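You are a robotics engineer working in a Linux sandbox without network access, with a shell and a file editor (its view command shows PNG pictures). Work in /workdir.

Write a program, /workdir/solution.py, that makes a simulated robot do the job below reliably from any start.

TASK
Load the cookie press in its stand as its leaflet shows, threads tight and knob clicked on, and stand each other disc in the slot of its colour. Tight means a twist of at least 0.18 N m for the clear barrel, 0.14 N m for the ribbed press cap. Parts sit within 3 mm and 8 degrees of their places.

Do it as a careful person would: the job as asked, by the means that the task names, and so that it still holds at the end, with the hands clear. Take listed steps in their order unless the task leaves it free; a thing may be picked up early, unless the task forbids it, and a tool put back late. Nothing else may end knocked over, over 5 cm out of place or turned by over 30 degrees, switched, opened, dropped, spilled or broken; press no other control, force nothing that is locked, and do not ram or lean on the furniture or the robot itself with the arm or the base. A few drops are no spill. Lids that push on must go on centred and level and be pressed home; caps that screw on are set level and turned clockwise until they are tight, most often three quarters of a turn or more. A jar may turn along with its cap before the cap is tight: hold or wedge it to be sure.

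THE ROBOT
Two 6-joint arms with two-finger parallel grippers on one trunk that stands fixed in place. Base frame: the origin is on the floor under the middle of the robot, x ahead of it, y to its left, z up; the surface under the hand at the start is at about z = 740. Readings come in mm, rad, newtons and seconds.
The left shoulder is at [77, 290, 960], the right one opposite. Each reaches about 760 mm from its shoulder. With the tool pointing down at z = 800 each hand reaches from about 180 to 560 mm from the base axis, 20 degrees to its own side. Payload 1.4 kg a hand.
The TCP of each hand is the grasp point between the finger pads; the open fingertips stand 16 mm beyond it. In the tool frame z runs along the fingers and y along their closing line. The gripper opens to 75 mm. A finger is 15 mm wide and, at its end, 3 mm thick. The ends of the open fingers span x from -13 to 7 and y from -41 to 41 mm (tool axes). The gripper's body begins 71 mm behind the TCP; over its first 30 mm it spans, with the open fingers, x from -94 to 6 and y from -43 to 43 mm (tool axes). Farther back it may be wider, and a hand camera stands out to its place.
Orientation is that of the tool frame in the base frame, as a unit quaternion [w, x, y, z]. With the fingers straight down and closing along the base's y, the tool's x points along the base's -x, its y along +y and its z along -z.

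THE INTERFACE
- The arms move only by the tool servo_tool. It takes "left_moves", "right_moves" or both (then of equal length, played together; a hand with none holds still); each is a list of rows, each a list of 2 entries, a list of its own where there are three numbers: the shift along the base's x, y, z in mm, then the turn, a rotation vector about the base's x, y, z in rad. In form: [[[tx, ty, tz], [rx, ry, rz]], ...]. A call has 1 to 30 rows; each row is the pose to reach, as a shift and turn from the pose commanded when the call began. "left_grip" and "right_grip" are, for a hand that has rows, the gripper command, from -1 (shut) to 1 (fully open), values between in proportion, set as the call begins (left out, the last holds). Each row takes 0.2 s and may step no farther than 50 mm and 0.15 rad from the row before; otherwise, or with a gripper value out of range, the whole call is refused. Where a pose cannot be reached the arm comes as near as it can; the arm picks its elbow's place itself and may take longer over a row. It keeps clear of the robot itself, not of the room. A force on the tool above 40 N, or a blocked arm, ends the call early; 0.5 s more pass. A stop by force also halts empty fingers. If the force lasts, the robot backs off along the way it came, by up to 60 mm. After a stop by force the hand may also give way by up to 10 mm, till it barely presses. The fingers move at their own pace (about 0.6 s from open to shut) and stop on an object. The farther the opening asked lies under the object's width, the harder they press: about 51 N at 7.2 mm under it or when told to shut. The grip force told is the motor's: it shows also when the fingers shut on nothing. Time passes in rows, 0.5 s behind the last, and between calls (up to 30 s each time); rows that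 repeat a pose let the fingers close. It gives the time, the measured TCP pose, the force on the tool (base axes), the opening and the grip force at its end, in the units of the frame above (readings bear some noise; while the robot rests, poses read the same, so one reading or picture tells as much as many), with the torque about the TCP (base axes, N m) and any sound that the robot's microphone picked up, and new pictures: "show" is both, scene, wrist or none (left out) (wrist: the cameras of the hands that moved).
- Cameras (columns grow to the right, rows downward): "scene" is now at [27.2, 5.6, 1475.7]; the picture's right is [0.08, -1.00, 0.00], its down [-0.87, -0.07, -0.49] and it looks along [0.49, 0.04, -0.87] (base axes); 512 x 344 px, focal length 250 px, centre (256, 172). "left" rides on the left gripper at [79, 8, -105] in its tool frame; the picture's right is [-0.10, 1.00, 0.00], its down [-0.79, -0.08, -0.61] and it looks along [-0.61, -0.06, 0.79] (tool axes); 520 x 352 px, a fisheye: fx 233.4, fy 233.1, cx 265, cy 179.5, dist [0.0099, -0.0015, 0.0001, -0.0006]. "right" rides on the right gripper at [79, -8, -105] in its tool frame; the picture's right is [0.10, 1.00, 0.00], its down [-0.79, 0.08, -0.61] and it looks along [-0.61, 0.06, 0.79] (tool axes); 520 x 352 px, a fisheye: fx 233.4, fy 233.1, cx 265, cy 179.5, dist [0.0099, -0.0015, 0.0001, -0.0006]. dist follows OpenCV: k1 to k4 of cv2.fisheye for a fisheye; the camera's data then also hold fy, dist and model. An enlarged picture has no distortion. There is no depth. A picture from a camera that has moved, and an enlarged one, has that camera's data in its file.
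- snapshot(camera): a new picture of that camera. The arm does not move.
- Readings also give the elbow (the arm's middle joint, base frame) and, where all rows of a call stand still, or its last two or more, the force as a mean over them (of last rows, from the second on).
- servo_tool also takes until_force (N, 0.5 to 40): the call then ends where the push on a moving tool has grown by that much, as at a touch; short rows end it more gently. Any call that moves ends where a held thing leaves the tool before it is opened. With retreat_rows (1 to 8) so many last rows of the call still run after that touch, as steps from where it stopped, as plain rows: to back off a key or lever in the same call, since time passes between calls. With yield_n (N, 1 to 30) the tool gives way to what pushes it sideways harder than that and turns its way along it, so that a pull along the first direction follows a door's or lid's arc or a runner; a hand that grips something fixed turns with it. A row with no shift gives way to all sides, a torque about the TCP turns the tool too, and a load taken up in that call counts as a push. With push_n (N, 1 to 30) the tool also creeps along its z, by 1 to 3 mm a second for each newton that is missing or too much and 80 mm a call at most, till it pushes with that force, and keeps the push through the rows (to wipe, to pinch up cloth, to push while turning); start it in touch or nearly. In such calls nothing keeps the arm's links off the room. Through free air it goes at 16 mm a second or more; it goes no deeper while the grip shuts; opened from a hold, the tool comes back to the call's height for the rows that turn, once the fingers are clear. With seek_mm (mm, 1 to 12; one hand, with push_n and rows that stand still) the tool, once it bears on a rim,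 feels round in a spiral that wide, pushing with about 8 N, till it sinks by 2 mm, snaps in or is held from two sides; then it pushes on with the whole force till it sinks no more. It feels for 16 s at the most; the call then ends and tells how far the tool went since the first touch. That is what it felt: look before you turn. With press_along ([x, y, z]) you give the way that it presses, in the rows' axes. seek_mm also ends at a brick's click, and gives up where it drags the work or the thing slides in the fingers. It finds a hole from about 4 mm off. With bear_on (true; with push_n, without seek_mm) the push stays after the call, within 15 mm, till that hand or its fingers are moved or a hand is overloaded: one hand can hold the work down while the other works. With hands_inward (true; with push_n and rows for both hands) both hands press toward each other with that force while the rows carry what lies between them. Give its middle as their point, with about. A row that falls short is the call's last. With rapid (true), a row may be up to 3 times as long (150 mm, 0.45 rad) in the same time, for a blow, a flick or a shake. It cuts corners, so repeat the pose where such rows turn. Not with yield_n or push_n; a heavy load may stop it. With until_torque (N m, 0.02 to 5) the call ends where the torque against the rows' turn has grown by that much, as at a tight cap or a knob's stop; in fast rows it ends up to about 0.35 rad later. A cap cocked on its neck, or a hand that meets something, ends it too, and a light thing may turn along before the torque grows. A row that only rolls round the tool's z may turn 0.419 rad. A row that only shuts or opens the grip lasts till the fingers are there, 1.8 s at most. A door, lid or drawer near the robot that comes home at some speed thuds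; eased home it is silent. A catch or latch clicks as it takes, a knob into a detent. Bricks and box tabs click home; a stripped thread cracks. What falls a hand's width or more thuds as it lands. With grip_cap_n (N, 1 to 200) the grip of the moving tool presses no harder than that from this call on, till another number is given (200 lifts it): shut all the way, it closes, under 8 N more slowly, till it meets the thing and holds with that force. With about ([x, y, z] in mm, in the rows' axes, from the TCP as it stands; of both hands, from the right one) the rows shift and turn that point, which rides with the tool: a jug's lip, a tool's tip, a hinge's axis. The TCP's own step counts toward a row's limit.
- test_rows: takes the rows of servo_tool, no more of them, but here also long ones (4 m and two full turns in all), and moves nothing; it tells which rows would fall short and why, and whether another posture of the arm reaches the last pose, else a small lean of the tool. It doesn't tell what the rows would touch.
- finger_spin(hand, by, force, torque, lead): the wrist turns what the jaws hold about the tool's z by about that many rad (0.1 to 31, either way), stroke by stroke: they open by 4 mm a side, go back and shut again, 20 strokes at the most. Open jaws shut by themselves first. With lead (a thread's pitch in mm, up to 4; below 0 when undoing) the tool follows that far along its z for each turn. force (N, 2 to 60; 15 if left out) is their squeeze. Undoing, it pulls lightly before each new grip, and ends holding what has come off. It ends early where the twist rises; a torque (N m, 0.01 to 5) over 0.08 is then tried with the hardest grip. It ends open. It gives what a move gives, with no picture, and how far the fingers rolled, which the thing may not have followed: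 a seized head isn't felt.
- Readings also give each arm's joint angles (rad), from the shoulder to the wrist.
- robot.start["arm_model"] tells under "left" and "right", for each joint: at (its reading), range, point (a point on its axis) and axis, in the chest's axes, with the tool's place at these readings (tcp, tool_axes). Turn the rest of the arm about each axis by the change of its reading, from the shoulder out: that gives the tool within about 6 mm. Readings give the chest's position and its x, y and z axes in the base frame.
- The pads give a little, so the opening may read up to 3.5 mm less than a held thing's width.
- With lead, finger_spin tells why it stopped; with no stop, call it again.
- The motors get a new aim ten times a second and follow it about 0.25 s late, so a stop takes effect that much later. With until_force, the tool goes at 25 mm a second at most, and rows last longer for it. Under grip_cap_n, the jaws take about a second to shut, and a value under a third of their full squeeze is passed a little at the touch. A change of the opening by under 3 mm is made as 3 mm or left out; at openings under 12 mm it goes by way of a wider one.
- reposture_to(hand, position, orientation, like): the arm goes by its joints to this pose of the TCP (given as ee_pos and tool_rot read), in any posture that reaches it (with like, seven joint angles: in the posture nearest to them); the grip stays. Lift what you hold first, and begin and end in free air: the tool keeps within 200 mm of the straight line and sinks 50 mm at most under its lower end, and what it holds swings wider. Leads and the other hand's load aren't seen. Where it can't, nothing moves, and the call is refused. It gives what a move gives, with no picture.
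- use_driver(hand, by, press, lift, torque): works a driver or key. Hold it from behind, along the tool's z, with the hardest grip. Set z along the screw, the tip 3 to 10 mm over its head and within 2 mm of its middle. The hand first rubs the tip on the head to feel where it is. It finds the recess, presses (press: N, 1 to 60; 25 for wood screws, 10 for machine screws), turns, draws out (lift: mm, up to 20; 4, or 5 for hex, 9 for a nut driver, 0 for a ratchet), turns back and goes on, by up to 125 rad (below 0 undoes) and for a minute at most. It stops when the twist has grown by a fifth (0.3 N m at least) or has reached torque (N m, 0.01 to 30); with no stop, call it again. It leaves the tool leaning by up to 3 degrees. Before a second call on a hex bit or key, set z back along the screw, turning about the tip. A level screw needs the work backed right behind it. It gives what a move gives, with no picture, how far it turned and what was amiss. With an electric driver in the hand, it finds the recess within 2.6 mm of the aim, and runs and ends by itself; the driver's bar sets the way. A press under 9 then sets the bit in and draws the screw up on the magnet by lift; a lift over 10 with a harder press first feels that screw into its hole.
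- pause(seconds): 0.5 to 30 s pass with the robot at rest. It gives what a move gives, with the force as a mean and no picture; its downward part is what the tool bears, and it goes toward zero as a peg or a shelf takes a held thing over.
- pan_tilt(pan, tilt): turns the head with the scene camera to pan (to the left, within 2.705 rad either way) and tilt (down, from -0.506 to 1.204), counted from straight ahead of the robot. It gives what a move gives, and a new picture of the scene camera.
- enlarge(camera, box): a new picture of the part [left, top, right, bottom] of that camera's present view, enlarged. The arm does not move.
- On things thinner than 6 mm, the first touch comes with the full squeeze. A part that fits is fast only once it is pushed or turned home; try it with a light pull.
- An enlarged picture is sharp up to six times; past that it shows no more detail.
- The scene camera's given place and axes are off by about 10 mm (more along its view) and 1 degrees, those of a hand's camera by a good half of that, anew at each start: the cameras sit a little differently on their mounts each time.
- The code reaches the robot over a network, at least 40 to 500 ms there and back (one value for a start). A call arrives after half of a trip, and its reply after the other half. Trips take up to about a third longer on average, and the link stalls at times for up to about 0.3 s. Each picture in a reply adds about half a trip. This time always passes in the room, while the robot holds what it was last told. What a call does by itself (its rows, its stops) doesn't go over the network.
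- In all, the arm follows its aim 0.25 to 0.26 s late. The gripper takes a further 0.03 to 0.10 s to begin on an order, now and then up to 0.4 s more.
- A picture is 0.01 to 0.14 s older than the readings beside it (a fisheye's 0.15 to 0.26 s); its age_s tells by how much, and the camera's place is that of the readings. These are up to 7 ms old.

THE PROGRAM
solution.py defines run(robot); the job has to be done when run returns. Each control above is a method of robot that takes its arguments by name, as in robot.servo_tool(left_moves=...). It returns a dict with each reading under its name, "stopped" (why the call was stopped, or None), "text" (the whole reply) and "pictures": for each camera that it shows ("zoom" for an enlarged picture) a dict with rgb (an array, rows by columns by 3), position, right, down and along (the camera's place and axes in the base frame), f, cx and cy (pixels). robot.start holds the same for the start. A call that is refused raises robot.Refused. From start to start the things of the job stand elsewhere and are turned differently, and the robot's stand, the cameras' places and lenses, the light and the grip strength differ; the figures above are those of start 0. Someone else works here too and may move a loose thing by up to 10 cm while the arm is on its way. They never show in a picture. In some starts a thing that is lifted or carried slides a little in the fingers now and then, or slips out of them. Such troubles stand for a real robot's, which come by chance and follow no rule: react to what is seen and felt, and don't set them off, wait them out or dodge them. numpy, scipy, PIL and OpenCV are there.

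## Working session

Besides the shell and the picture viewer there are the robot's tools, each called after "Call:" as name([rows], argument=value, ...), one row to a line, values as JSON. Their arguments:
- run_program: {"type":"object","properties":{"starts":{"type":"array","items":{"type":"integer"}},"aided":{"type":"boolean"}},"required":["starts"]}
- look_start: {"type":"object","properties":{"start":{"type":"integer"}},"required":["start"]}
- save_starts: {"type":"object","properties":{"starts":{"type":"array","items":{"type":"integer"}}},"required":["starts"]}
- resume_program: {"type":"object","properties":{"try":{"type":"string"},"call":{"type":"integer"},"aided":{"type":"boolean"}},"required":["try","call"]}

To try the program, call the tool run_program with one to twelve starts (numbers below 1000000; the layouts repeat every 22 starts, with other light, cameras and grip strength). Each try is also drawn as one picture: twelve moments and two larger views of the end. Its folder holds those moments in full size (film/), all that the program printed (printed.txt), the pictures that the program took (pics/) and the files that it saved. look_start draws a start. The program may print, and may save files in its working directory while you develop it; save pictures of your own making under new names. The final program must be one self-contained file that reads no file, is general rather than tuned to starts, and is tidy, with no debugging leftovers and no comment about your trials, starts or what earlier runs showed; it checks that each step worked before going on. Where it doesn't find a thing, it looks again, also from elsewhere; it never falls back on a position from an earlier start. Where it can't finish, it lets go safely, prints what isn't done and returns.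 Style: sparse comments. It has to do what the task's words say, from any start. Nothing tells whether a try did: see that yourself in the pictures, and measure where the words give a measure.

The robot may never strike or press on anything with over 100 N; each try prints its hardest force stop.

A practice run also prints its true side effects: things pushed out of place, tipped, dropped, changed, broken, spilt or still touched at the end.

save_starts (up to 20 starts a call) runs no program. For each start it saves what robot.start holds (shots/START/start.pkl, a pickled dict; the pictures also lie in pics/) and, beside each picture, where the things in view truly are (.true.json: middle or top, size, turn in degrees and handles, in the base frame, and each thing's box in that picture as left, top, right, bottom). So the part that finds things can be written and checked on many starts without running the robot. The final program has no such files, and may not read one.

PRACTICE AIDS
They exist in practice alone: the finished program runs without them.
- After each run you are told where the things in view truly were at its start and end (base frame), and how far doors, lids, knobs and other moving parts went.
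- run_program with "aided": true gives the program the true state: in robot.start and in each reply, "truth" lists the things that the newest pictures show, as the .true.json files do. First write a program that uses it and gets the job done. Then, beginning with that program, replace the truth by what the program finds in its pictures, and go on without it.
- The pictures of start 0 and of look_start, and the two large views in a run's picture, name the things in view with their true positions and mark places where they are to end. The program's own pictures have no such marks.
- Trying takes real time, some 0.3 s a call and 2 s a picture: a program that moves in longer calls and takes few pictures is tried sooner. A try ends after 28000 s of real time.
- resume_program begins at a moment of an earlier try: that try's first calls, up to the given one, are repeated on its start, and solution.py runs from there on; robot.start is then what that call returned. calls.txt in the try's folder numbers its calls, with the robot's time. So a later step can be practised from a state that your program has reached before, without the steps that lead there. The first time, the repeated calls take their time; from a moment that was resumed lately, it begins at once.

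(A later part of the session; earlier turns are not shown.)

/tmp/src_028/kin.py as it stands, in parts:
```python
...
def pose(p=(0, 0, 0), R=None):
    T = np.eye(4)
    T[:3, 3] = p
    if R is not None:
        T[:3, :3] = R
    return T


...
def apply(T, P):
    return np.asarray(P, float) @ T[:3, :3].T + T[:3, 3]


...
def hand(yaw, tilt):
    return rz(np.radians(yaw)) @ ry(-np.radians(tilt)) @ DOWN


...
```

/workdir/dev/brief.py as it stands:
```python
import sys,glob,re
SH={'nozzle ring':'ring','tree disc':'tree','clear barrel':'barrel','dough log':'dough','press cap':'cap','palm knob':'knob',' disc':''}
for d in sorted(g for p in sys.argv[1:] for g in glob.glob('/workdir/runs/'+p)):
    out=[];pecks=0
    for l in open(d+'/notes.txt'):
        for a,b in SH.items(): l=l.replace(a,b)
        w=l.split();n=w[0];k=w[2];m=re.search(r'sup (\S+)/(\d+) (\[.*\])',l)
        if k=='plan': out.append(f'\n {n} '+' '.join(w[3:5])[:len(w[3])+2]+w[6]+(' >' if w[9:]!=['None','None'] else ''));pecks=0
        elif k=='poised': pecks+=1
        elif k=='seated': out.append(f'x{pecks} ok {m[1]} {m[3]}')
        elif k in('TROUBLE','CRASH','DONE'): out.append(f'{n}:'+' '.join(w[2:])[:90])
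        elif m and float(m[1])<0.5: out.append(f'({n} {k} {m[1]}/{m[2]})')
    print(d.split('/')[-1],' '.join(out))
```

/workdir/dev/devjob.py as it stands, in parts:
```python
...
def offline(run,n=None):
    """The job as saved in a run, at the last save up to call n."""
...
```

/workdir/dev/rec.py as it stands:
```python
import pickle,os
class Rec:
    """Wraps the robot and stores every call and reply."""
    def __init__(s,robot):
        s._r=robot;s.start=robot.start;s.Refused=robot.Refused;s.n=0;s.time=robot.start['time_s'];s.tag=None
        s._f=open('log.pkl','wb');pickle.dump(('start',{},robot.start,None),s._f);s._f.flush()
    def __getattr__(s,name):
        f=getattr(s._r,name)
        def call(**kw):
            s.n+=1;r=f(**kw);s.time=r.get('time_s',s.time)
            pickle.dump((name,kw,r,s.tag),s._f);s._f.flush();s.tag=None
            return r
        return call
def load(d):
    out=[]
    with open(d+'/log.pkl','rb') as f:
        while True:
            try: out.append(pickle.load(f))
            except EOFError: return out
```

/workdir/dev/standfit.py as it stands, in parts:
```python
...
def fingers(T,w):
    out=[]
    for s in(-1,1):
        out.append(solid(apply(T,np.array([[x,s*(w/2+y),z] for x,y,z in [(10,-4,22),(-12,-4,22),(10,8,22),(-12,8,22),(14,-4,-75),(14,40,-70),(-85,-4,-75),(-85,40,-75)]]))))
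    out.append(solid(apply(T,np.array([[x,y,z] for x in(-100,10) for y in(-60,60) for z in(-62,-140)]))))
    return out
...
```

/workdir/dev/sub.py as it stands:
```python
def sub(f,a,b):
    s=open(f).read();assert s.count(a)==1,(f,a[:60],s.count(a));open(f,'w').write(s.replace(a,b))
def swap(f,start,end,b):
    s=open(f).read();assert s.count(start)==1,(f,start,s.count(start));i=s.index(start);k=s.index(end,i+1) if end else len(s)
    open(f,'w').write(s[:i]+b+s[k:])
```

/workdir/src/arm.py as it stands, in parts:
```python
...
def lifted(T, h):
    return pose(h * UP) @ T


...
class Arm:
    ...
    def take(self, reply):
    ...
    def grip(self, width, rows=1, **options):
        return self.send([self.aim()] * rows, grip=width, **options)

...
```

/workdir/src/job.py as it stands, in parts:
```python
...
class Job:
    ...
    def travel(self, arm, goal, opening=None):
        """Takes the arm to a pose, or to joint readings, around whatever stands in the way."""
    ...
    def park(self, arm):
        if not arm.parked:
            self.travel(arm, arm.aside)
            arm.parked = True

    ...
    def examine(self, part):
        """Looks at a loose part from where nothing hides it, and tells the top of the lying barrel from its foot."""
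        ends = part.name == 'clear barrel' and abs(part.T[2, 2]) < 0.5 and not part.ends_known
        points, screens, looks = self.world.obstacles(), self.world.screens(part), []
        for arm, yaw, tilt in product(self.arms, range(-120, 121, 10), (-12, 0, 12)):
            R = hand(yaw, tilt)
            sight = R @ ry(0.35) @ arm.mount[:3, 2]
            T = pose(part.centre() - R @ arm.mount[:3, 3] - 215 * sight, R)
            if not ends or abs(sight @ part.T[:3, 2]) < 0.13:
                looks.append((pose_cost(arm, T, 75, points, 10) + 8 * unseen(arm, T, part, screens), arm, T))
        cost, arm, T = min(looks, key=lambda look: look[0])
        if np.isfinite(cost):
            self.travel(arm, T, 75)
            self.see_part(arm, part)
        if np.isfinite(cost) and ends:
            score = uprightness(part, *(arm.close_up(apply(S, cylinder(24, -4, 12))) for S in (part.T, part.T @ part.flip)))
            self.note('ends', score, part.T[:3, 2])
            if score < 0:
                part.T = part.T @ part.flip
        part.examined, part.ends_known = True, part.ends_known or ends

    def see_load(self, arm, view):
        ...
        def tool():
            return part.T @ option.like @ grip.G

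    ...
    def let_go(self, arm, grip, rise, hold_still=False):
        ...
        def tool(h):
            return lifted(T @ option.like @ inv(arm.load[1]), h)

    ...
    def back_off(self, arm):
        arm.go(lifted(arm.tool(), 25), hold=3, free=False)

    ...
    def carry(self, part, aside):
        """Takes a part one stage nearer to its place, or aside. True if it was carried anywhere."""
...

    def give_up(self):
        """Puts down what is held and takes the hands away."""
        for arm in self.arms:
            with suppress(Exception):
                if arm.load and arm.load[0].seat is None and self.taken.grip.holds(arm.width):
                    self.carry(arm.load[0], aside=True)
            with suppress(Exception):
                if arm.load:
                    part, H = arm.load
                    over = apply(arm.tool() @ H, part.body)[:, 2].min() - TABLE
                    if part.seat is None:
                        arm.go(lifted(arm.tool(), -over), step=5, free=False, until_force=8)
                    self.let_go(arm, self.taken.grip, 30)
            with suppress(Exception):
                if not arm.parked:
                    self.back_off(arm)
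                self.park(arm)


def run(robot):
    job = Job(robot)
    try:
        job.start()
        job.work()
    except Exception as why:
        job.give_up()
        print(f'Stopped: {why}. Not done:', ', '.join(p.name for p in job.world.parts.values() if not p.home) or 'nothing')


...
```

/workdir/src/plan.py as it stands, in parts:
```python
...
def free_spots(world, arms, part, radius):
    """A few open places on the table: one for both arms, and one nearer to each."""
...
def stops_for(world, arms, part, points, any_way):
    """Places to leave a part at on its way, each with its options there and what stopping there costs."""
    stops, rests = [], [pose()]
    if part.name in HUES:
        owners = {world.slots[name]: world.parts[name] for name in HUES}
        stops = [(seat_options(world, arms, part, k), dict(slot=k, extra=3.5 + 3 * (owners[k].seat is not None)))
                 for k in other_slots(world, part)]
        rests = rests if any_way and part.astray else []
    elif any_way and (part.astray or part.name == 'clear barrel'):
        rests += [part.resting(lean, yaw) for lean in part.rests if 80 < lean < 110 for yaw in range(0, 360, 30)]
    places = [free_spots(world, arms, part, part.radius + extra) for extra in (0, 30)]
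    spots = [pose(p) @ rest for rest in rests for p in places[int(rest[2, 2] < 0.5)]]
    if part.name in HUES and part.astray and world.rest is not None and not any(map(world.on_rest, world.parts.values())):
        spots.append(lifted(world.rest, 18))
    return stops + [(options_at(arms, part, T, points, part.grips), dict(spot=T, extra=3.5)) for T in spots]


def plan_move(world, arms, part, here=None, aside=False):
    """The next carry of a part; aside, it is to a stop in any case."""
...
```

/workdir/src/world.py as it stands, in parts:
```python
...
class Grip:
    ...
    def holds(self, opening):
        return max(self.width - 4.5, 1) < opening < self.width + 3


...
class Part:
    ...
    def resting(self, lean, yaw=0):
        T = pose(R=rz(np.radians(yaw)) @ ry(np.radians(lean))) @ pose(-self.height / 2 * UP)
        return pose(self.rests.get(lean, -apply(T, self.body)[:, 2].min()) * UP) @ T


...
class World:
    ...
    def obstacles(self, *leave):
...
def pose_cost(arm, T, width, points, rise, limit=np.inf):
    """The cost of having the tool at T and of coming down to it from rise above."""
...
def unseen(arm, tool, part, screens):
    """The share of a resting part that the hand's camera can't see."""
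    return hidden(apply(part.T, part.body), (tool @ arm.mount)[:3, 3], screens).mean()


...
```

Call:
run_program(starts=[43,45,23,38,35,41,39,64,76,77,78,79], aided=true)

```text
start 43: the program ran to its end; ended at 667 s after 383 calls; force stops 0; side effects: none; picture: runs/034_start43/film.png
truly, at the start (base frame, mm): slate press stand middle [366.0, -15.0, 755.0], turned -89.0 degrees; nozzle ring middle [222.0, 37.0, 750.0], turned -113.0 degrees; tree disc middle [236.0, 294.0, 759.0], turned -99.0 degrees; chilled dough log middle [302.0, -203.0, 765.0], turned 3.0 degrees; press piston middle [329.0, 192.0, 779.0], turned 167.0 degrees; star disc middle [481.0, -113.0, 769.0], turned 7.0 degrees; heart disc middle [473.0, -41.0, 769.0], turned 7.0 degrees; fish disc middle [485.0, -149.0, 769.0], turned 7.0 degrees; shell disc middle [477.0, -77.0, 769.0], turned 7.0 degrees; clear barrel middle [461.0, 222.0, 764.0], turned -108.0 degrees; ribbed press cap middle [215.0, -195.0, 748.0], turned -140.0 degrees; black palm knob middle [251.0, -88.0, 754.0], turned 65.0 degrees; dough coaster middle [275.0, -335.0, 742.0], turned 90.0 degrees; white disc holder middle [479.0, -95.0, 749.0], turned -83.0 degrees; disc rest middle [236.0, 294.0, 749.0], turned 81.0 degrees; purple round plug middle [363.0, 394.0, 746.0], turned -90.0 degrees
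truly, at the end (base frame, mm): slate press stand middle [366.0, -15.0, 755.0], turned -90.0 degrees; nozzle ring middle [365.0, 70.0, 772.0], turned 149.0 degrees; tree disc middle [365.0, 71.0, 770.0], turned -82.0 degrees; chilled dough log middle [365.0, 70.0, 797.0], turned 43.0 degrees; press piston middle [366.0, 70.0, 861.0], turned 153.0 degrees; star disc middle [365.0, -19.0, 772.0], turned 0.0 degrees; heart disc middle [367.0, -54.0, 772.0], turned -179.0 degrees; fish disc middle [366.0, -89.0, 772.0], turned -180.0 degrees; shell disc middle [368.0, -125.0, 772.0], turned -180.0 degrees; clear barrel middle [365.0, 70.0, 819.0], turned 131.0 degrees; ribbed press cap middle [365.0, 70.0, 864.0], turned -125.0 degrees; black palm knob middle [366.0, 70.0, 902.0], turned 80.0 degrees; purple lead middle [265.0, 420.0, 742.0]; blue lead middle [265.0, 536.0, 742.0]; disc rest middle [236.0, 294.0, 749.0], turned 81.0 degrees; dough coaster middle [275.0, -335.0, 742.0], turned 90.0 degrees

start 45: the program ran to its end; ended at 843 s after 505 calls; force stops 0; side effects: none; picture: runs/034_start45/film.png
truly, at the start (base frame, mm): slate press stand middle [618.0, 102.0, 755.0], turned -101.0 degrees; nozzle ring middle [450.0, -41.0, 750.0], turned -143.0 degrees; tree disc middle [493.0, 98.0, 759.0], turned -77.0 degrees; chilled dough log middle [440.0, -289.0, 765.0], turned -23.0 degrees; press piston middle [525.0, -321.0, 779.0], turned -174.0 degrees; heart disc middle [564.0, -151.0, 769.0], turned -3.0 degrees; fish disc middle [559.0, -259.0, 769.0], turned -3.0 degrees; clear barrel middle [392.0, 191.0, 764.0], turned -120.0 degrees; ribbed press cap middle [708.0, -199.0, 748.0], turned 1.0 degrees; black palm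 knob middle [567.0, -389.0, 754.0], turned -61.0 degrees; dough coaster middle [475.0, -435.0, 742.0], turned 90.0 degrees; disc rest middle [493.0, 98.0, 749.0], turned 103.0 degrees; purple lead middle [465.0, 320.0, 742.0]
truly, at the end (base frame, mm): slate press stand middle [618.0, 102.0, 755.0], turned -101.0 degrees; nozzle ring middle [634.0, 186.0, 772.0], turned -102.0 degrees; tree disc middle [634.0, 185.0, 770.0], turned -91.0 degrees; chilled dough log middle [635.0, 186.0, 797.0], turned 38.0 degrees; press piston middle [635.0, 186.0, 861.0], turned -111.0 degrees; star disc middle [616.0, 97.0, 772.0], turned -11.0 degrees; heart disc middle [612.0, 63.0, 772.0], turned -11.0 degrees; fish disc middle [605.0, 29.0, 772.0], turned -10.0 degrees; shell disc middle [597.0, -5.0, 772.0], turned -11.0 degrees; clear barrel middle [634.0, 186.0, 819.0], turned 158.0 degrees; ribbed press cap middle [634.0, 186.0, 864.0], turned 33.0 degrees; black palm knob middle [635.0, 186.0, 902.0], turned 18.0 degrees; blue lead middle [465.0, 436.0, 742.0]

start 23: the program ran to its end; ended at 853 s after 514 calls; force stops 0; side effects: none; picture: runs/034_start23/film.png
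truly, at the start (base frame, mm): slate press stand middle [618.0, 102.0, 755.0], turned -101.0 degrees; nozzle ring middle [450.0, -41.0, 750.0], turned -143.0 degrees; tree disc middle [493.0, 98.0, 759.0], turned -77.0 degrees; chilled dough log middle [440.0, -289.0, 765.0], turned -23.0 degrees; press piston middle [525.0, -321.0, 779.0], turned -174.0 degrees; star disc middle [561.0, -223.0, 769.0], turned -3.0 degrees; heart disc middle [564.0, -151.0, 769.0], turned -3.0 degrees; fish disc middle [559.0, -259.0, 769.0], turned -3.0 degrees; shell disc middle [563.0, -187.0, 769.0], turned -3.0 degrees; clear barrel middle [392.0, 191.0, 764.0], turned -120.0 degrees; ribbed press cap middle [708.0, -199.0, 748.0], turned 1.0 degrees; black palm knob middle [567.0, -389.0, 754.0], turned -61.0 degrees; disc rest middle [493.0, 98.0, 749.0], turned 103.0 degrees; white disc holder middle [562.0, -205.0, 749.0], turned -93.0 degrees; dough coaster middle [475.0, -435.0, 742.0], turned 90.0 degrees; purple lead middle [465.0, 320.0, 742.0]
truly, at the end (base frame, mm): slate press stand middle [618.0, 102.0, 755.0], turned -101.0 degrees; nozzle ring middle [634.0, 186.0, 772.0], turned -102.0 degrees; tree disc middle [634.0, 186.0, 770.0], turned -89.0 degrees; chilled dough log middle [635.0, 186.0, 797.0], turned 39.0 degrees; press piston middle [635.0, 186.0, 861.0], turned -96.0 degrees; star disc middle [616.0, 98.0, 772.0], turned -11.0 degrees; heart disc middle [612.0, 63.0, 772.0], turned -11.0 degrees; fish disc middle [605.0, 29.0, 772.0], turned -10.0 degrees; shell disc middle [596.0, -5.0, 772.0], turned -10.0 degrees; clear barrel middle [634.0, 186.0, 819.0], turned 156.0 degrees; ribbed press cap middle [634.0, 186.0, 864.0], turned 34.0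 degrees; black palm knob middle [635.0, 186.0, 902.0], turned 34.0 degrees; blue lead middle [465.0, 436.0, 742.0]

start 38: the program ran to its end; ended at 713 s after 363 calls; force stops 0; side effects: none; picture: runs/034_start38/film.png
truly, at the start (base frame, mm): slate press stand middle [418.0, -34.0, 755.0], turned -83.0 degrees; nozzle ring middle [572.0, 207.0, 750.0], turned 158.0 degrees; tree disc middle [325.0, 281.0, 759.0], turned -97.0 degrees; chilled dough log middle [300.0, -304.0, 765.0], turned -165.0 degrees; press piston middle [583.0, -154.0, 779.0], turned -134.0 degrees; star disc middle [581.0, -35.0, 769.0], turned 32.0 degrees; heart disc middle [543.0, 25.0, 769.0], turned 32.0 degrees; fish disc middle [601.0, -66.0, 769.0], turned 32.0 degrees; shell disc middle [562.0, -5.0, 769.0], turned 32.0 degrees; clear barrel middle [470.0, 287.0, 764.0], turned 121.0 degrees; ribbed press cap middle [572.0, -293.0, 748.0], turned 49.0 degrees; black palm knob middle [453.0, -354.0, 754.0], turned 3.0 degrees; disc rest middle [325.0, 281.0, 749.0], turned 83.0 degrees; dough coaster middle [375.0, -335.0, 742.0], turned 90.0 degrees; purple lead middle [365.0, 420.0, 742.0]; purple round plug middle [463.0, 394.0, 746.0], turned -90.0 degrees
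truly, at the end (base frame, mm): slate press stand middle [418.0, -34.0, 755.0], turned -83.0 degrees; nozzle ring middle [408.0, 50.0, 772.0], turned 95.0 degrees; tree disc middle [408.0, 50.0, 770.0], turned -139.0 degrees; chilled dough log middle [408.0, 49.0, 797.0], turned -146.0 degrees; press piston middle [409.0, 50.0, 861.0], turned -98.0 degrees; star disc middle [419.0, -40.0, 772.0], turned -173.0 degrees; heart disc middle [424.0, -74.0, 772.0], turned -174.0 degrees; fish disc middle [426.0, -109.0, 772.0], turned -173.0 degrees; shell disc middle [431.0, -144.0, 772.0], turned -173.0 degrees; clear barrel middle [408.0, 50.0, 819.0], turned 143.0 degrees; ribbed press cap middle [408.0, 50.0, 864.0], turned 97.0 degrees; black palm knob middle [409.0, 50.0, 902.0], turned 55.0 degrees; purple lead middle [365.0, 420.0, 742.0]; blue lead middle [365.0, 536.0, 742.0]; disc rest middle [325.0, 281.0, 749.0], turned 83.0 degrees; dough coaster middle [375.0, -335.0, 742.0], turned 90.0 degrees

start 35: the program ran to its end; ended at 691 s after 378 calls; force stops 0; side effects: none; picture: runs/034_start35/film.png
truly, at the start (base frame, mm): slate press stand middle [421.0, -9.0, 755.0], turned -83.0 degrees; nozzle ring middle [285.0, 311.0, 750.0], turned -60.0 degrees; tree disc middle [274.0, 199.0, 759.0], turned -59.0 degrees; chilled dough log middle [466.0, -194.0, 765.0], turned -77.0 degrees; press piston middle [610.0, -347.0, 779.0], turned -67.0 degrees; star disc middle [548.0, -115.0, 769.0], turned 1.0 degrees; heart disc middle [546.0, -43.0, 769.0], turned 1.0 degrees; fish disc middle [549.0, -151.0, 769.0], turned 1.0 degrees; shell disc middle [547.0, -79.0, 769.0], turned 1.0 degrees; clear barrel middle [438.0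, 252.0, 764.0], turned -16.0 degrees; ribbed press cap middle [267.0, -108.0, 748.0], turned 33.0 degrees; black palm knob middle [291.0, -193.0, 754.0], turned -16.0 degrees; disc rest middle [274.0, 199.0, 749.0], turned 121.0 degrees; dough coaster middle [325.0, -335.0, 742.0], turned 90.0 degrees; white disc holder middle [548.0, -97.0, 749.0], turned -89.0 degrees; purple round plug middle [413.0, 394.0, 746.0], turned -90.0 degrees
truly, at the end (base frame, mm): slate press stand middle [422.0, -9.0, 755.0], turned -83.0 degrees; nozzle ring middle [411.0, 75.0, 772.0], turned -85.0 degrees; tree disc middle [411.0, 76.0, 770.0], turned -68.0 degrees; chilled dough log middle [411.0, 75.0, 797.0], turned -72.0 degrees; press piston middle [411.0, 76.0, 861.0], turned -17.0 degrees; heart disc middle [427.0, -49.0, 772.0], turned -172.0 degrees; fish disc middle [430.0, -83.0, 772.0], turned -173.0 degrees; shell disc middle [436.0, -118.0, 772.0], turned -173.0 degrees; clear barrel middle [411.0, 75.0, 819.0], turned 157.0 degrees; ribbed press cap middle [411.0, 75.0, 864.0], turned 69.0 degrees; black palm knob middle [411.0, 76.0, 902.0], turned 20.0 degrees; purple lead middle [315.0, 420.0, 742.0]; blue lead middle [314.0, 536.0, 742.0]; dough coaster middle [325.0, -335.0, 742.0], turned 90.0 degrees; blue round plug middle [413.0, 510.0, 746.0], turned -90.0 degrees; purple flat plug middle [412.0, 446.0, 745.0], turned -90.0 degrees

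start 41: the program ran to its end; ended at 697 s after 404 calls; force stops 0; side effects: none; picture: runs/034_start41/film.png
truly, at the start (base frame, mm): slate press stand middle [453.0, -152.0, 755.0], turned -100.0 degrees; nozzle ring middle [592.0, 27.0, 750.0], turned -130.0 degrees; tree disc middle [331.0, 100.0, 759.0], turned -83.0 degrees; chilled dough log middle [317.0, -215.0, 765.0], turned 68.0 degrees; press piston middle [548.0, -342.0, 779.0], turned 2.0 degrees; star disc middle [601.0, -148.0, 769.0], turned 10.0 degrees; heart disc middle [589.0, -77.0, 769.0], turned 10.0 degrees; fish disc middle [607.0, -183.0, 769.0], turned 10.0 degrees; shell disc middle [595.0, -112.0, 769.0], turned 10.0 degrees; clear barrel middle [569.0, 155.0, 764.0], turned 88.0 degrees; ribbed press cap middle [530.0, -430.0, 748.0], turned 138.0 degrees; black palm knob middle [331.0, -279.0, 754.0], turned -82.0 degrees; disc rest middle [331.0, 100.0, 749.0], turned 97.0 degrees; purple lead middle [365.0, 320.0, 742.0]; purple round plug middle [463.0, 294.0, 746.0], turned -90.0 degrees; dough coaster middle [375.0, -435.0, 742.0], turned 90.0 degrees
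truly, at the end (base frame, mm): slate press stand middle [453.0, -152.0, 755.0], turned -100.0 degrees; nozzle ring middle [468.0, -68.0, 772.0], turned -162.0 degrees; tree disc middle [468.0, -68.0, 770.0], turned -106.0 degrees; chilled dough log middle [468.0, -67.0, 797.0], turned 87.0 degrees; star disc middle [451.0, -156.0, 772.0], turned -11.0 degrees; heart disc middle [447.0, -191.0, 772.0], turned 170.0 degrees; fish disc middle [439.0, -225.0, 772.0], turned 170.0 degrees; shell disc middle [435.0, -260.0, 772.0], turned 170.0 degrees; clear barrel middle [468.0, -68.0, 819.0], turned 112.0 degrees; ribbed press cap middle [468.0, -68.0, 864.0], turned -174.0 degrees; black palm knob middle [468.0, -68.0, 902.0], turned -47.0 degrees; blue lead middle [365.0, 436.0, 742.0]; dough coaster middle [375.0, -435.0, 742.0], turned 90.0 degrees; purple lead middle [365.0, 320.0, 742.0]; blue flat plug middle [462.0, 462.0, 745.0], turned -90.0 degrees

start 39: the program ran to its end; ended at 849 s after 432 calls; force stops 0; side effects: none; picture: runs/034_start39/film.png
truly, at the start (base frame, mm): slate press stand middle [414.0, -34.0, 755.0], turned -80.0 degrees; nozzle ring middle [281.0, 72.0, 750.0], turned -170.0 degrees; tree disc middle [393.0, 339.0, 759.0], turned -75.0 degrees; chilled dough log middle [222.0, -254.0, 765.0], turned 179.0 degrees; press piston middle [294.0, -198.0, 779.0], turned -171.0 degrees; star disc middle [542.0, 52.0, 769.0], turned 0.0 degrees; heart disc middle [542.0, 124.0, 769.0], turned 0.0 degrees; fish disc middle [542.0, 16.0, 769.0], turned 0.0 degrees; shell disc middle [542.0, 88.0, 769.0], turned 0.0 degrees; clear barrel middle [294.0, 237.0, 764.0], turned -12.0 degrees; ribbed press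 cap middle [450.0, -247.0, 748.0], turned -145.0 degrees; black palm knob middle [297.0, -63.0, 754.0], turned 95.0 degrees; dough coaster middle [325.0, -285.0, 742.0], turned 90.0 degrees; disc rest middle [393.0, 339.0, 749.0], turned 105.0 degrees; white disc holder middle [542.0, 70.0, 749.0], turned -90.0 degrees; purple round plug middle [413.0, 444.0, 746.0], turned -90.0 degrees
truly, at the end (base frame, mm): slate press stand middle [414.0, -34.0, 755.0], turned -80.0 degrees; nozzle ring middle [398.0, 49.0, 772.0], turned -141.0 degrees; tree disc middle [399.0, 50.0, 770.0], turned -98.0 degrees; chilled dough log middle [398.0, 49.0, 797.0], turned -79.0 degrees; press piston middle [399.0, 49.0, 861.0], turned -176.0 degrees; star disc middle [414.0, -40.0, 772.0], turned 11.0 degrees; heart disc middle [420.0, -74.0, 772.0], turned 10.0 degrees; fish disc middle [426.0, -108.0, 772.0], turned -170.0 degrees; shell disc middle [433.0, -142.0, 772.0], turned -169.0 degrees; clear barrel middle [398.0, 49.0, 819.0], turned 113.0 degrees; ribbed press cap middle [398.0, 49.0, 864.0], turned -106.0 degrees; black palm knob middle [399.0, 49.0, 902.0], turned 121.0 degrees; purple lead middle [315.0, 470.0, 742.0]; blue lead middle [315.0, 586.0, 742.0]; dough coaster middle [325.0, -285.0, 742.0], turned 90.0 degrees; purple round plug middle [413.0, 444.0, 746.0], turned -90.0 degrees

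start 64: the program ran to its end; ended at 634 s after 369 calls; force stops 0; side effects: none; picture: runs/034_start64/film.png
truly, at the start (base frame, mm): slate press stand middle [459.0, -78.0, 755.0], turned 97.0 degrees; nozzle ring middle [317.0, 167.0, 750.0], turned -30.0 degrees; tree disc middle [363.0, 307.0, 759.0], turned -107.0 degrees; chilled dough log middle [417.0, -264.0, 768.0], turned 163.0 degrees; press piston middle [330.0, -202.0, 779.0], turned -141.0 degrees; star disc middle [590.0, -55.0, 769.0], turned 6.0 degrees; heart disc middle [583.0, 17.0, 769.0], turned 6.0 degrees; fish disc middle [593.0, -91.0, 769.0], turned 6.0 degrees; shell disc middle [586.0, -19.0, 769.0], turned 6.0 degrees; clear barrel middle [577.0, 228.0, 764.0], turned -100.0 degrees; ribbed press cap middle [339.0, -21.0, 748.0], turned 173.0 degrees; black palm knob middle [467.0, -328.0, 754.0], turned -175.0 degrees; dough coaster middle [389.0, -296.0, 742.0], turned 87.0 degrees; disc rest middle [363.0, 307.0, 749.0], turned 73.0 degrees; white disc holder middle [588.0, -37.0, 749.0], turned -84.0 degrees; purple round plug middle [463.0, 394.0, 746.0], turned -90.0 degrees
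truly, at the end (base frame, mm): slate press stand middle [459.0, -78.0, 755.0], turned 97.0 degrees; nozzle ring middle [469.0, -162.0, 772.0], turned -85.0 degrees; chilled dough log middle [470.0, -163.0, 797.0], turned 166.0 degrees; press piston middle [470.0, -163.0, 861.0], turned -136.0 degrees; star disc middle [460.0, -73.0, 772.0], turned -173.0 degrees; heart disc middle [456.0, -38.0, 772.0], turned -173.0 degrees; fish disc middle [449.0, -3.0, 772.0], turned -173.0 degrees; shell disc middle [445.0, 31.0, 772.0], turned -173.0 degrees; clear barrel middle [469.0, -162.0, 819.0], turned 82.0 degrees; ribbed press cap middle [469.0, -162.0, 864.0], turned 148.0 degrees; black palm knob middle [470.0, -163.0, 902.0], turned -154.0 degrees; purple lead middle [365.0, 420.0, 742.0]; blue lead middle [365.0, 536.0, 742.0]; disc rest middle [363.0, 307.0, 749.0], turned 73.0 degrees; dough coaster middle [389.0, -296.0, 742.0], turned 87.0 degrees; purple flat plug middle [462.0, 446.0, 745.0], turned -90.0 degrees

start 76: the program ran to its end; ended at 730 s after 403 calls; force stops 0; side effects: none; picture: runs/034_start76/film.png
truly, at the start (base frame, mm): slate press stand middle [410.0, 39.0, 755.0], turned -91.0 degrees; nozzle ring middle [304.0, 357.0, 750.0], turned -7.0 degrees; tree disc middle [407.0, 366.0, 759.0], turned -98.0 degrees; chilled dough log middle [588.0, -306.0, 765.0], turned 82.0 degrees; press piston middle [263.0, -206.0, 779.0], turned -161.0 degrees; star disc middle [534.0, 15.0, 769.0], turned 6.0 degrees; heart disc middle [526.0, 86.0, 769.0], turned 6.0 degrees; fish disc middle [538.0, -21.0, 769.0], turned 6.0 degrees; shell disc middle [530.0, 50.0, 769.0], turned 6.0 degrees; clear barrel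 middle [461.0, 241.0, 764.0], turned 160.0 degrees; ribbed press cap middle [276.0, -37.0, 748.0], turned 133.0 degrees; black palm knob middle [441.0, -179.0, 754.0], turned 65.0 degrees; dough coaster middle [325.0, -285.0, 742.0], turned 90.0 degrees; white disc holder middle [532.0, 32.0, 749.0], turned -84.0 degrees; disc rest middle [407.0, 366.0, 749.0], turned 82.0 degrees; purple round plug middle [413.0, 444.0, 746.0], turned -90.0 degrees
truly, at the end (base frame, mm): slate press stand middle [410.0, 39.0, 755.0], turned -91.0 degrees; nozzle ring middle [412.0, 124.0, 772.0], turned -32.0 degrees; tree disc middle [412.0, 124.0, 770.0], turned -101.0 degrees; chilled dough log middle [411.0, 125.0, 797.0], turned 120.0 degrees; press piston middle [412.0, 124.0, 861.0], turned -117.0 degrees; star disc middle [411.0, 33.0, 772.0], turned 179.0 degrees; heart disc middle [409.0, -1.0, 772.0], turned 179.0 degrees; fish disc middle [410.0, -36.0, 772.0], turned 179.0 degrees; shell disc middle [409.0, -71.0, 772.0], turned 179.0 degrees; clear barrel middle [412.0, 124.0, 819.0], turned 25.0 degrees; ribbed press cap middle [412.0, 124.0, 864.0], turned 160.0 degrees; black palm knob middle [412.0, 124.0, 902.0], turned 94.0 degrees; purple lead middle [315.0, 470.0, 742.0]; blue lead middle [314.0, 586.0, 742.0]; dough coaster middle [325.0, -285.0, 742.0], turned 90.0 degrees; purple round plug middle [413.0, 444.0, 746.0], turned -90.0 degrees

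start 77: the program ran to its end; ended at 763 s after 438 calls; force stops 0; side effects: none; picture: runs/034_start77/film.png
truly, at the start (base frame, mm): slate press stand middle [400.0, -14.0, 755.0], turned -135.0 degrees; nozzle ring middle [571.0, 244.0, 750.0], turned 99.0 degrees; tree disc middle [389.0, 244.0, 759.0], turned -88.0 degrees; chilled dough log middle [306.0, -340.0, 765.0], turned 178.0 degrees; press piston middle [360.0, -190.0, 779.0], turned -35.0 degrees; star disc middle [593.0, -12.0, 769.0], turned -7.0 degrees; heart disc middle [602.0, 60.0, 769.0], turned -7.0 degrees; fish disc middle [588.0, -48.0, 769.0], turned -7.0 degrees; clear barrel middle [399.0, 350.0, 765.0], turned -4.0 degrees; ribbed press cap middle [460.0, -227.0, 748.0], turned -50.0 degrees; black palm knob middle [551.0, -262.0, 754.0], turned 33.0 degrees; disc rest middle [389.0, 244.0, 749.0], turned 92.0 degrees; dough coaster middle [375.0, -335.0, 742.0], turned 90.0 degrees; white disc holder middle [595.0, 6.0, 749.0], turned -97.0 degrees; purple lead middle [365.0, 420.0, 742.0]; purple round plug middle [463.0, 394.0, 746.0], turned -90.0 degrees
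truly, at the end (base frame, mm): slate press stand middle [400.0, -14.0, 755.0], turned -135.0 degrees; nozzle ring middle [461.0, 46.0, 772.0], turned 44.0 degrees; tree disc middle [461.0, 46.0, 770.0], turned -88.0 degrees; chilled dough log middle [461.0, 46.0, 797.0], turned -92.0 degrees; press piston middle [461.0, 46.0, 861.0], turned -5.0 degrees; star disc middle [397.0, -17.0, 772.0], turned -45.0 degrees; heart disc middle [373.0, -43.0, 772.0], turned 135.0 degrees; fish disc middle [348.0, -67.0, 772.0], turned 135.0 degrees; shell disc middle [322.0, -93.0, 772.0], turned 133.0 degrees; clear barrel middle [461.0, 46.0, 819.0], turned 122.0 degrees; ribbed press cap middle [461.0, 46.0, 864.0], turned -21.0 degrees; black palm knob middle [461.0, 46.0, 902.0], turned 69.0 degrees; purple lead middle [365.0, 420.0, 742.0]; blue lead middle [364.0, 536.0, 742.0]; dough coaster middle [375.0, -335.0, 742.0], turned 90.0 degrees; purple flat plug middle [462.0, 446.0, 745.0], turned -90.0 degrees

start 78: the program ran to its end; ended at 453 s after 191 calls; force stops 0; side effects: cp barrel on the floor; picture: runs/034_start78/film.png
truly, at the start (base frame, mm): slate press stand middle [343.0, -40.0, 755.0], turned 97.0 degrees; nozzle ring middle [536.0, 163.0, 750.0], turned -5.0 degrees; tree disc middle [367.0, 222.0, 759.0], turned -109.0 degrees; chilled dough log middle [428.0, -226.0, 765.0], turned 101.0 degrees; press piston middle [587.0, -268.0, 779.0], turned -39.0 degrees; star disc middle [490.0, 11.0, 769.0], turned 11.0 degrees; heart disc middle [476.0, 82.0, 769.0], turned 11.0 degrees; shell disc middle [483.0, 47.0, 769.0], turned 11.0 degrees; clear barrel middle [604.0, 39.0, 764.0], turned 169.0 degrees;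 ribbed press cap middle [465.0, -147.0, 748.0], turned 63.0 degrees; black palm knob middle [305.0, -257.0, 754.0], turned -166.0 degrees; disc rest middle [367.0, 222.0, 749.0], turned 71.0 degrees; white disc holder middle [487.0, 29.0, 749.0], turned -79.0 degrees; dough coaster middle [375.0, -385.0, 742.0], turned 90.0 degrees; purple lead middle [365.0, 370.0, 742.0]; purple round plug middle [463.0, 344.0, 746.0], turned -90.0 degrees
truly, at the end (base frame, mm): slate press stand middle [343.0, -41.0, 755.0], turned 97.0 degrees; nozzle ring middle [354.0, -125.0, 773.0], turned -24.0 degrees; tree disc middle [354.0, -125.0, 771.0], turned 74.0 degrees; chilled dough log middle [428.0, -226.0, 765.0], turned 101.0 degrees; press piston middle [587.0, -268.0, 779.0], turned -39.0 degrees; star disc middle [490.0, 11.0, 769.0], turned 11.0 degrees; heart disc middle [476.0, 82.0, 769.0], turned 11.0 degrees; fish disc middle [497.0, -24.0, 769.0], turned 11.0 degrees; shell disc middle [483.0, 47.0, 769.0], turned 11.0 degrees; clear barrel middle [139.0, 520.0, 24.0], turned 160.0 degrees; ribbed press cap middle [465.0, -147.0, 748.0], turned 63.0 degrees; black palm knob middle [305.0, -257.0, 754.0], turned -166.0 degrees; blue lead middle [365.0, 486.0, 742.0]; purple lead middle [365.0, 370.0, 742.0]; blue round plug middle [463.0, 460.0, 746.0], turned -90.0 degrees; blue flat plug middle [462.0, 512.0, 745.0], turned -90.0 degrees
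no way to take the clear barrel to its place

start 79: the program ran to its end; ended at 637 s after 365 calls; force stops 0; side effects: none; picture: runs/034_start79/film.png
truly, at the start (base frame, mm): slate press stand middle [421.0, -9.0, 755.0], turned -83.0 degrees; nozzle ring middle [285.0, 311.0, 750.0], turned -60.0 degrees; tree disc middle [274.0, 199.0, 759.0], turned -59.0 degrees; chilled dough log middle [466.0, -194.0, 765.0], turned -77.0 degrees; press piston middle [610.0, -347.0, 779.0], turned -67.0 degrees; star disc middle [548.0, -115.0, 769.0], turned 1.0 degrees; heart disc middle [546.0, -43.0, 769.0], turned 1.0 degrees; fish disc middle [549.0, -151.0, 769.0], turned 1.0 degrees; shell disc middle [547.0, -79.0, 769.0], turned 1.0 degrees; clear barrel middle [438.0, 252.0, 764.0], turned -16.0 degrees; ribbed press cap middle [267.0, -108.0, 748.0], turned 33.0 degrees; black palm knob middle [291.0, -193.0, 754.0], turned -16.0 degrees; disc rest middle [274.0, 199.0, 749.0], turned 121.0 degrees; dough coaster middle [325.0, -335.0, 742.0], turned 90.0 degrees; white disc holder middle [547.0, -97.0, 749.0], turned -89.0 degrees; purple round plug middle [413.0, 394.0, 746.0], turned -90.0 degrees
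truly, at the end (base frame, mm): slate press stand middle [421.0, -9.0, 755.0], turned -83.0 degrees; nozzle ring middle [411.0, 75.0, 772.0], turned -145.0 degrees; tree disc middle [411.0, 75.0, 770.0], turned -55.0 degrees; chilled dough log middle [412.0, 75.0, 797.0], turned -77.0 degrees; press piston middle [411.0, 75.0, 861.0], turned -18.0 degrees; star disc middle [423.0, -14.0, 772.0], turned 7.0 degrees; heart disc middle [427.0, -49.0, 772.0], turned -173.0 degrees; fish disc middle [430.0, -83.0, 772.0], turned -173.0 degrees; shell disc middle [436.0, -117.0, 772.0], turned -168.0 degrees; clear barrel middle [411.0, 75.0, 819.0], turned 150.0 degrees; ribbed press cap middle [411.0, 75.0, 864.0], turned 67.0 degrees; black palm knob middle [411.0, 75.0, 902.0], turned 5.0 degrees; purple lead middle [315.0, 420.0, 742.0]; blue lead middle [315.0, 536.0, 742.0]; dough coaster middle [325.0, -335.0, 742.0], turned 90.0 degrees; blue round plug middle [413.0, 510.0, 746.0], turned -90.0 degrees
```

```bash
cd /workdir && . dev/env && python3 dev/brief.py '034_*' | awk '/^034/ || /TROUBLE|CRASH|\(|x[2-9]/' | cut -c1-220; awk '$1>=60' runs/034_start78/notes.txt | grep -v "stand sup" | cut -c1-190 | head -60
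```

```text
034_start23 
 332 knob l38 x4 ok 0.82 [-0.9 0.2 0.5|0.0 0.0 0.0] 
034_start35 
 18 ring l0 (21 ring 0.40/61) 
 89 barrel l62 > (98 held 0.46/68) 
034_start38 
 68 barrel l62 > (77 held 0.45/66) 
 240 knob r24 x2 ok 0.91 [-0.3 -0.8 1.1|-0.1 -0.0 -0.0] 
034_start39 
 133 barrel l62 > (143 held 0.44/66) 
 296 knob l8 x2 ok 0.80 [-0.2 0.5 0.9|0.0 -0.2 0.0] 
 401 heart l0 x2 ok 0.81 [-0.0 -0.2 -0.5|-0.7 -0.1 0.0] 432:DONE
034_start41 
 111 barrel l90 > (120 held 0.43/74) 
 125 barrel l62 > (135 held 0.44/68) 
 140 barrel r16 x2 ok 0.66 [-0.3 0.8 -0.9|0.6 0.1 0.0] 
034_start43 
 74 barrel l62 > (84 held 0.45/66) 
034_start45 
 375 star l0 x2 ok 0.81 [-0.2 -0.3 -1.6|-0.1 0.0 -0.2] 
 439 fish r0 (459 stand 0.48/48) x1 ok 0.79 [-0.0 -0.1 0.1|0.2 -0.0 0.3] 
034_start64 
034_start76 
 18 ring l0 x3 ok 0.84 [0.7 0.1 -0.6|0.1 -0.3 0.2] 
 79 heart l0 > x1 ok 0.97 [-0.2 -0.2 -1.5|-0.3 0.0 0.2] (105 barrel 0.04/3) 105:TROUBLE the barrel is not where it was 
 180 dough r52 (203 stand 0.41/57) (203 stand 0.46/63) x1 ok 0.66 [-0.1 1.1 0.2|-0.1 -0.2 -0.0] 
 274 knob r38 x2 ok 0.79 [-0.8 -0.6 0.9|0.0 0.1 -0.0] 
034_start77 
 18 ring l16 x2 ok 0.91 [0.7 -0.5 -0.6|-0.1 -0.2 -0.1] 
 149 barrel l52 (159 held 0.47/74) x1 ok 0.53 [-0.5 -0.2 -6.5|0.1 -0.7 -0.0] 
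 298 knob r32 (300 knob 0.04/4) 300:TROUBLE the knob is not where it was 
 305 knob r32 x3 ok 0.81 [-0.5 -0.8 0.8|0.1 0.1 -0.0] 
 338 shell l0 x2 ok 1.00 [-0.6 -0.4 0.5|2.3 -2.2 -0.1] 
034_start78 
 18 ring l24 x2 ok 0.97 [0.2 -0.5 -0.5|-0.1 -0.1 0.1] 
 80 barrel l-62 > (82 barrel 0.11/9) 82:TROUBLE the barrel is not where it was 
 87 barrel l62 > (101 held 0.47/70) 
 106 barrel l24 171:TROUBLE the thread of the barrel does not take 176:TROUBLE no way to take the barrel to its place 179:TROUBLE no way to take the barrel to its place 182:TROUBLE no way to take the barrel to its place 
034_start79 
 88 barrel l62 > (97 held 0.49/73) 
 60   104 at grasp [-0.2 -0.7 -0.2|-0.0 -0.3 -0.2]
 61   106 gripped 46.30 13.20 [-0.8 -0.3 -0.3|0.0 -0.1 -0.1]
 64   110 held tree disc sup 0.85/53 [0.0 0.0 -0.0|-0.3 0.3 0.0]
 66   113 held tree disc sup 0.87/54 [-0.1 0.1 0.1|0.0 0.1 -0.0]
 67   115 poised [1.2 -1.5 6.7|-0.7 -0.6 0.1]
 68   116 dipped [0.6 -0.9 1.0|-0.5 -0.5 -0.1] [-1.3, 2.1, 3.1]
 69   116 held tree disc sup 0.87/54 [-0.1 0.1 0.0|0.1 0.1 0.0]
 77   126 trimmed [0.4 -0.6 1.2|0.2 -0.5 -0.4] [-1.0, 3.5, 0.8]
 80   128 seated tree disc sup 0.87/33 [-0.0 -0.3 0.2|-0.3 0.6 -0.0]
 80   128 == save tree disc
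 80   128 == save clear barrel
 80   128 plan clear barrel left side -62 1.95 2.80 None [[0.0, 320.0], [0.0, 140.0], [1.0, 740.0]]
 82   135 leaning 0.11 0.12 1
 82   135 clear barrel sup 0.11/9 [0.1 0.7 -0.0|0.0 0.0 -0.9]
 82   135 TROUBLE the clear barrel is not where it was
 87   144 survey {'clear barrel': [618, 107, 764, 90], 'dough log': [433, -233, 765, 0], 'piston': [593, -276, 779, 0], 'press cap': [470, -153, 748, 0], 'palm knob': [309, -263, 754, 0]}
 87   144 == save clear barrel
 87   144 plan clear barrel left side 62 3.23 0.51 None [[0.0, 420.0], [0.0, 140.0], [1.0, 740.0]]
 89   155 clear barrel sup 0.75/60 [0.4 1.2 -0.1|-0.1 0.0 -0.4]
 97   166 at grasp [-0.7 -0.2 0.1|-0.1 0.2 0.1]
 98   168 gripped 46.30 39.70 [-0.6 -0.2 0.1|-0.1 0.1 0.1]
101   175 held clear barrel sup 0.47/70 [-0.1 -0.2 0.1|-0.2 -0.1 0.0]
103   178 set down [1.8 -0.3 -1.1|-0.2 -0.5 -0.1]
106   183 == save clear barrel
106   183 plan clear barrel left above 24 0.37 0.86 None None
108   187 clear barrel sup 0.57/107 [-0.8 0.3 -1.9|-0.2 -0.5 -0.0]
111   192 at grasp [0.7 -0.9 0.1|-0.1 -0.1 -0.1]
112   194 gripped 46.20 38.50 [0.7 -0.9 0.1|-0.1 -0.1 -0.1]
115   198 held clear barrel sup 0.68/119 [0.4 -0.5 0.6|-0.2 -0.1 0.0]
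117   200 held clear barrel sup 0.64/111 [0.1 -0.0 -0.0|0.0 -0.1 0.0]
120   205 poised [-0.1 -0.4 6.3|-0.6 -0.8 0.0]
121   207 dipped [-1.3 1.4 -1.4|0.1 -0.3 0.0] [-2.3, 3.8, 2.2]
124   210 held clear barrel sup 0.66/114 [-0.0 0.0 -0.0|0.0 0.0 -0.0]
126   213 poised [0.4 -1.3 7.3|-0.7 -0.4 -0.1]
127   215 dipped [0.8 0.2 -10.7|0.4 0.4 -0.0] [-2.9, 3.7, 0.1]
128   216 down [1.5 -0.8 0.3|-0.3 -0.1 -0.0] [4.2, -6.3, -0.2] []
129   217 pressed [0.9 0.4 -0.4|-0.2 -0.2 0.0] [4.5, -5.3, 2.3] []
129   217 strokes 60 -70
130   222 stroke [-0.3 -1.2 -0.4|-0.4 0.0 -69.7] None [-14.0, -4.0, 10.0] [-8.5, 8.0, 2.1] []
134   234 stroke [-0.2 0.8 -0.3|-0.1 0.4 -69.4] None [2.0, -8.0, 10.0] [2.2, -1.7, 4.3] []
138   248 stroke [0.7 1.3 -3.2|0.2 0.3 -69.3] None [-14.0, -14.0, 11.0] [-10.1, 11.2, 2.3] []
142   262 stroke [-0.7 0.7 -0.7|0.0 0.3 -69.5] None [-4.0, -5.0, 6.0] [-6.0, 5.8, 2.4] []
146   275 stroke [-0.0 0.1 0.4|0.1 0.1 -69.6] None [-2.0, -3.0, 7.0] [-1.0, 1.1, 3.8] []
150   287 stroke [-0.3 0.9 0.2|0.1 0.3 -69.7] None [-2.0, 2.0, 8.0] [1.3, -0.3, 4.7] []
154   301 stroke [-0.7 1.0 0.2|-0.2 0.3 -69.4] None [-6.0, -6.0, 12.0] [-8.3, 8.1, 2.1] []
158   313 stroke [0.1 0.5 -0.3|0.2 0.3 -69.6] None [-10.0, -3.0, 5.0] [-7.7, 7.8, 1.9] []
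162   326 stroke [1.0 1.5 -0.3|0.0 0.2 -69.5] None [-10.0, -15.0, 13.0] [-11.1, 10.8, 1.6] []
166   339 stroke [-0.2 1.3 -0.3|-0.0 0.5 -69.4] None [-8.0, -6.0, 11.0] [-3.0, 1.8, 4.2] []
170   352 stroke [-1.0 0.3 -0.8|-0.2 0.5 -69.3] None [-6.0, -6.0, 11.0] [-9.9, 8.8, 1.6] []
171   354 TROUBLE the thread of the clear barrel does not take
176   363 survey {'clear barrel': False, 'dough log': [433, -233, 765, 0], 'piston': [593, -277, 779, 0], 'press cap': [470, -154, 748, 0], 'palm knob': [308, -263, 754, 0]}
176   363 == save clear barrel
176   363 TROUBLE no way to take the clear barrel to its place
179   380 survey {'clear barrel': False, 'dough log': [433, -233, 765, 0], 'piston': [593, -276, 779, 0], 'press cap': [470, -154, 748, 0], 'palm knob': [308, -263, 754, 0]}
179   380 == save clear barrel
179   380 TROUBLE no way to take the clear barrel to its place
182   396 survey {'clear barrel': False, 'dough log': [433, -233, 765, 0], 'piston': [593, -276, 779, 0], 'press cap': [470, -154, 748, 0], 'palm knob': [308, -263, 754, 0]}
182   396 == save clear barrel
182   396 TROUBLE no way to take the clear barrel to its place
185   412 survey {'clear barrel': False, 'dough log': [433, -233, 765, 0], 'piston': [593, -277, 779, 0], 'press cap': [470, -154, 748, 0], 'palm knob': [308, -263, 754, 0]}
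```

```bash
cd /workdir && . dev/env && python3 - <<'E'
from sub import *
W,S,P,J,A=('src/%s.py'%n for n in('world','survey','plan','job','arm'))
sub(J,"range(-120, 121, 10), (-12, 0, 12)):","range(-120, 121, 10), range(-12, 40, 12)):")
sub(J,"8 * unseen(arm, T, part, screens), arm, T))","8 * unseen(arm, T, part, screens) + (tilt / 20)**2, arm, T))")
sub(J,"""            if score < 0:
                part.T = part.T @ part.flip
        part.examined, part.ends_known = True, part.ends_known or ends
""","""            part.T, part.ends_known = part.T @ part.flip if score < 0 else part.T, True
        part.examined = True
""")
sub(P,"""        rests += [part.resting(lean, yaw) for lean in part.rests if 80 < lean < 110 for yaw in range(0, 360, 30)]
    places = [free_spots(world, arms, part, part.radius + extra) for extra in (0, 30)]
    spots = [pose(p) @ rest for rest in rests for p in places[int(rest[2, 2] < 0.5)]]
""","""        rests += [part.resting(lean, yaw) for lean in part.rests if 80 < lean < 110 for yaw in range(0, 360, 30)]
        rests += [part.flip] if 180 in part.rests or part.name == 'clear barrel' else []
    places = [free_spots(world, arms, part, part.radius + extra) for extra in (0, 30)]
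    spots = [pose(p) @ rest for rest in rests for p in places[int(abs(rest[2, 2]) < 0.5)]]
""")
swap(J,"    def give_up(self):","def run(robot):",'''    def put_down(self, arm):
        """Leaves the held part on the table, however it lies in the fingers."""
        part, H = arm.load
        points, poses = self.world.obstacles(), []
        for spot, yaw, tilt in product(free_spots(self.world, self.arms, part, 50), range(-90, 91, 30), (0, 20, 40)):
            R = hand(yaw, tilt)
            body = apply(pose(R=R) @ H, part.body)
            poses.append(pose(spot - [*body.mean(0)[:2], min(body[:, 2].min(), -20) - 12], R))
        self.travel(arm, min(poses, key=lambda T: pose_cost(arm, T, 75, points, 30)))
        arm.go(lifted(arm.tool(), -14), step=4, free=False)

    def give_up(self):
        """Puts down what is held and takes the hands away."""
        for arm in self.arms:
            with suppress(Exception):
                if arm.load and arm.load[0].seat is None and self.taken.grip.holds(arm.width):
                    self.carry(arm.load[0], aside=True)
            with suppress(Exception):
                if arm.load and arm.load[0].seat is None and self.taken.grip.holds(arm.width):
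                    self.put_down(arm)
                if arm.load:
                    self.let_go(arm, self.taken.grip, 30)
            with suppress(Exception):
                if not arm.parked:
                    self.back_off(arm)
                self.park(arm)


''')
E
cat > /tmp/t.py <<'E'
import sys;sys.path[:0]=['/workdir/src','/workdir/dev']
from devjob import *
j,log=offline('034_start78',176)
W=j.world;p=W.parts['clear barrel'];arm=j.arms[0]
t=time.time();m=plan_move(W,j.arms,p,{(arm,j.taken.grip):j.taken});print(time.time()-t,m.cost,m.spot,m.take.grip.tilt)
for n in(80,87):
    j,log=offline('034_start78',n);p=j.world.parts['clear barrel'];p.ends_known=False
    def tr(arm,T,o): print(n,arm.side,T.round(2));raise Trouble
    j.travel=tr
    with suppress(Trouble): j.examine(p)
E
python3 /tmp/t.py
```

```text
12.56760859489441 16.423602415850002 [[  1.   0.   0. 320.]
 [  0.  -1.  -0. 160.]
 [  0.   0.  -1. 835.]
 [  0.   0.   0.   1.]] 24
87 left [[ -0.81   0.     0.59 573.11]
 [  0.     1.     0.   116.08]
 [ -0.59   0.    -0.81 857.45]
 [  0.     0.     0.     1.  ]]
```

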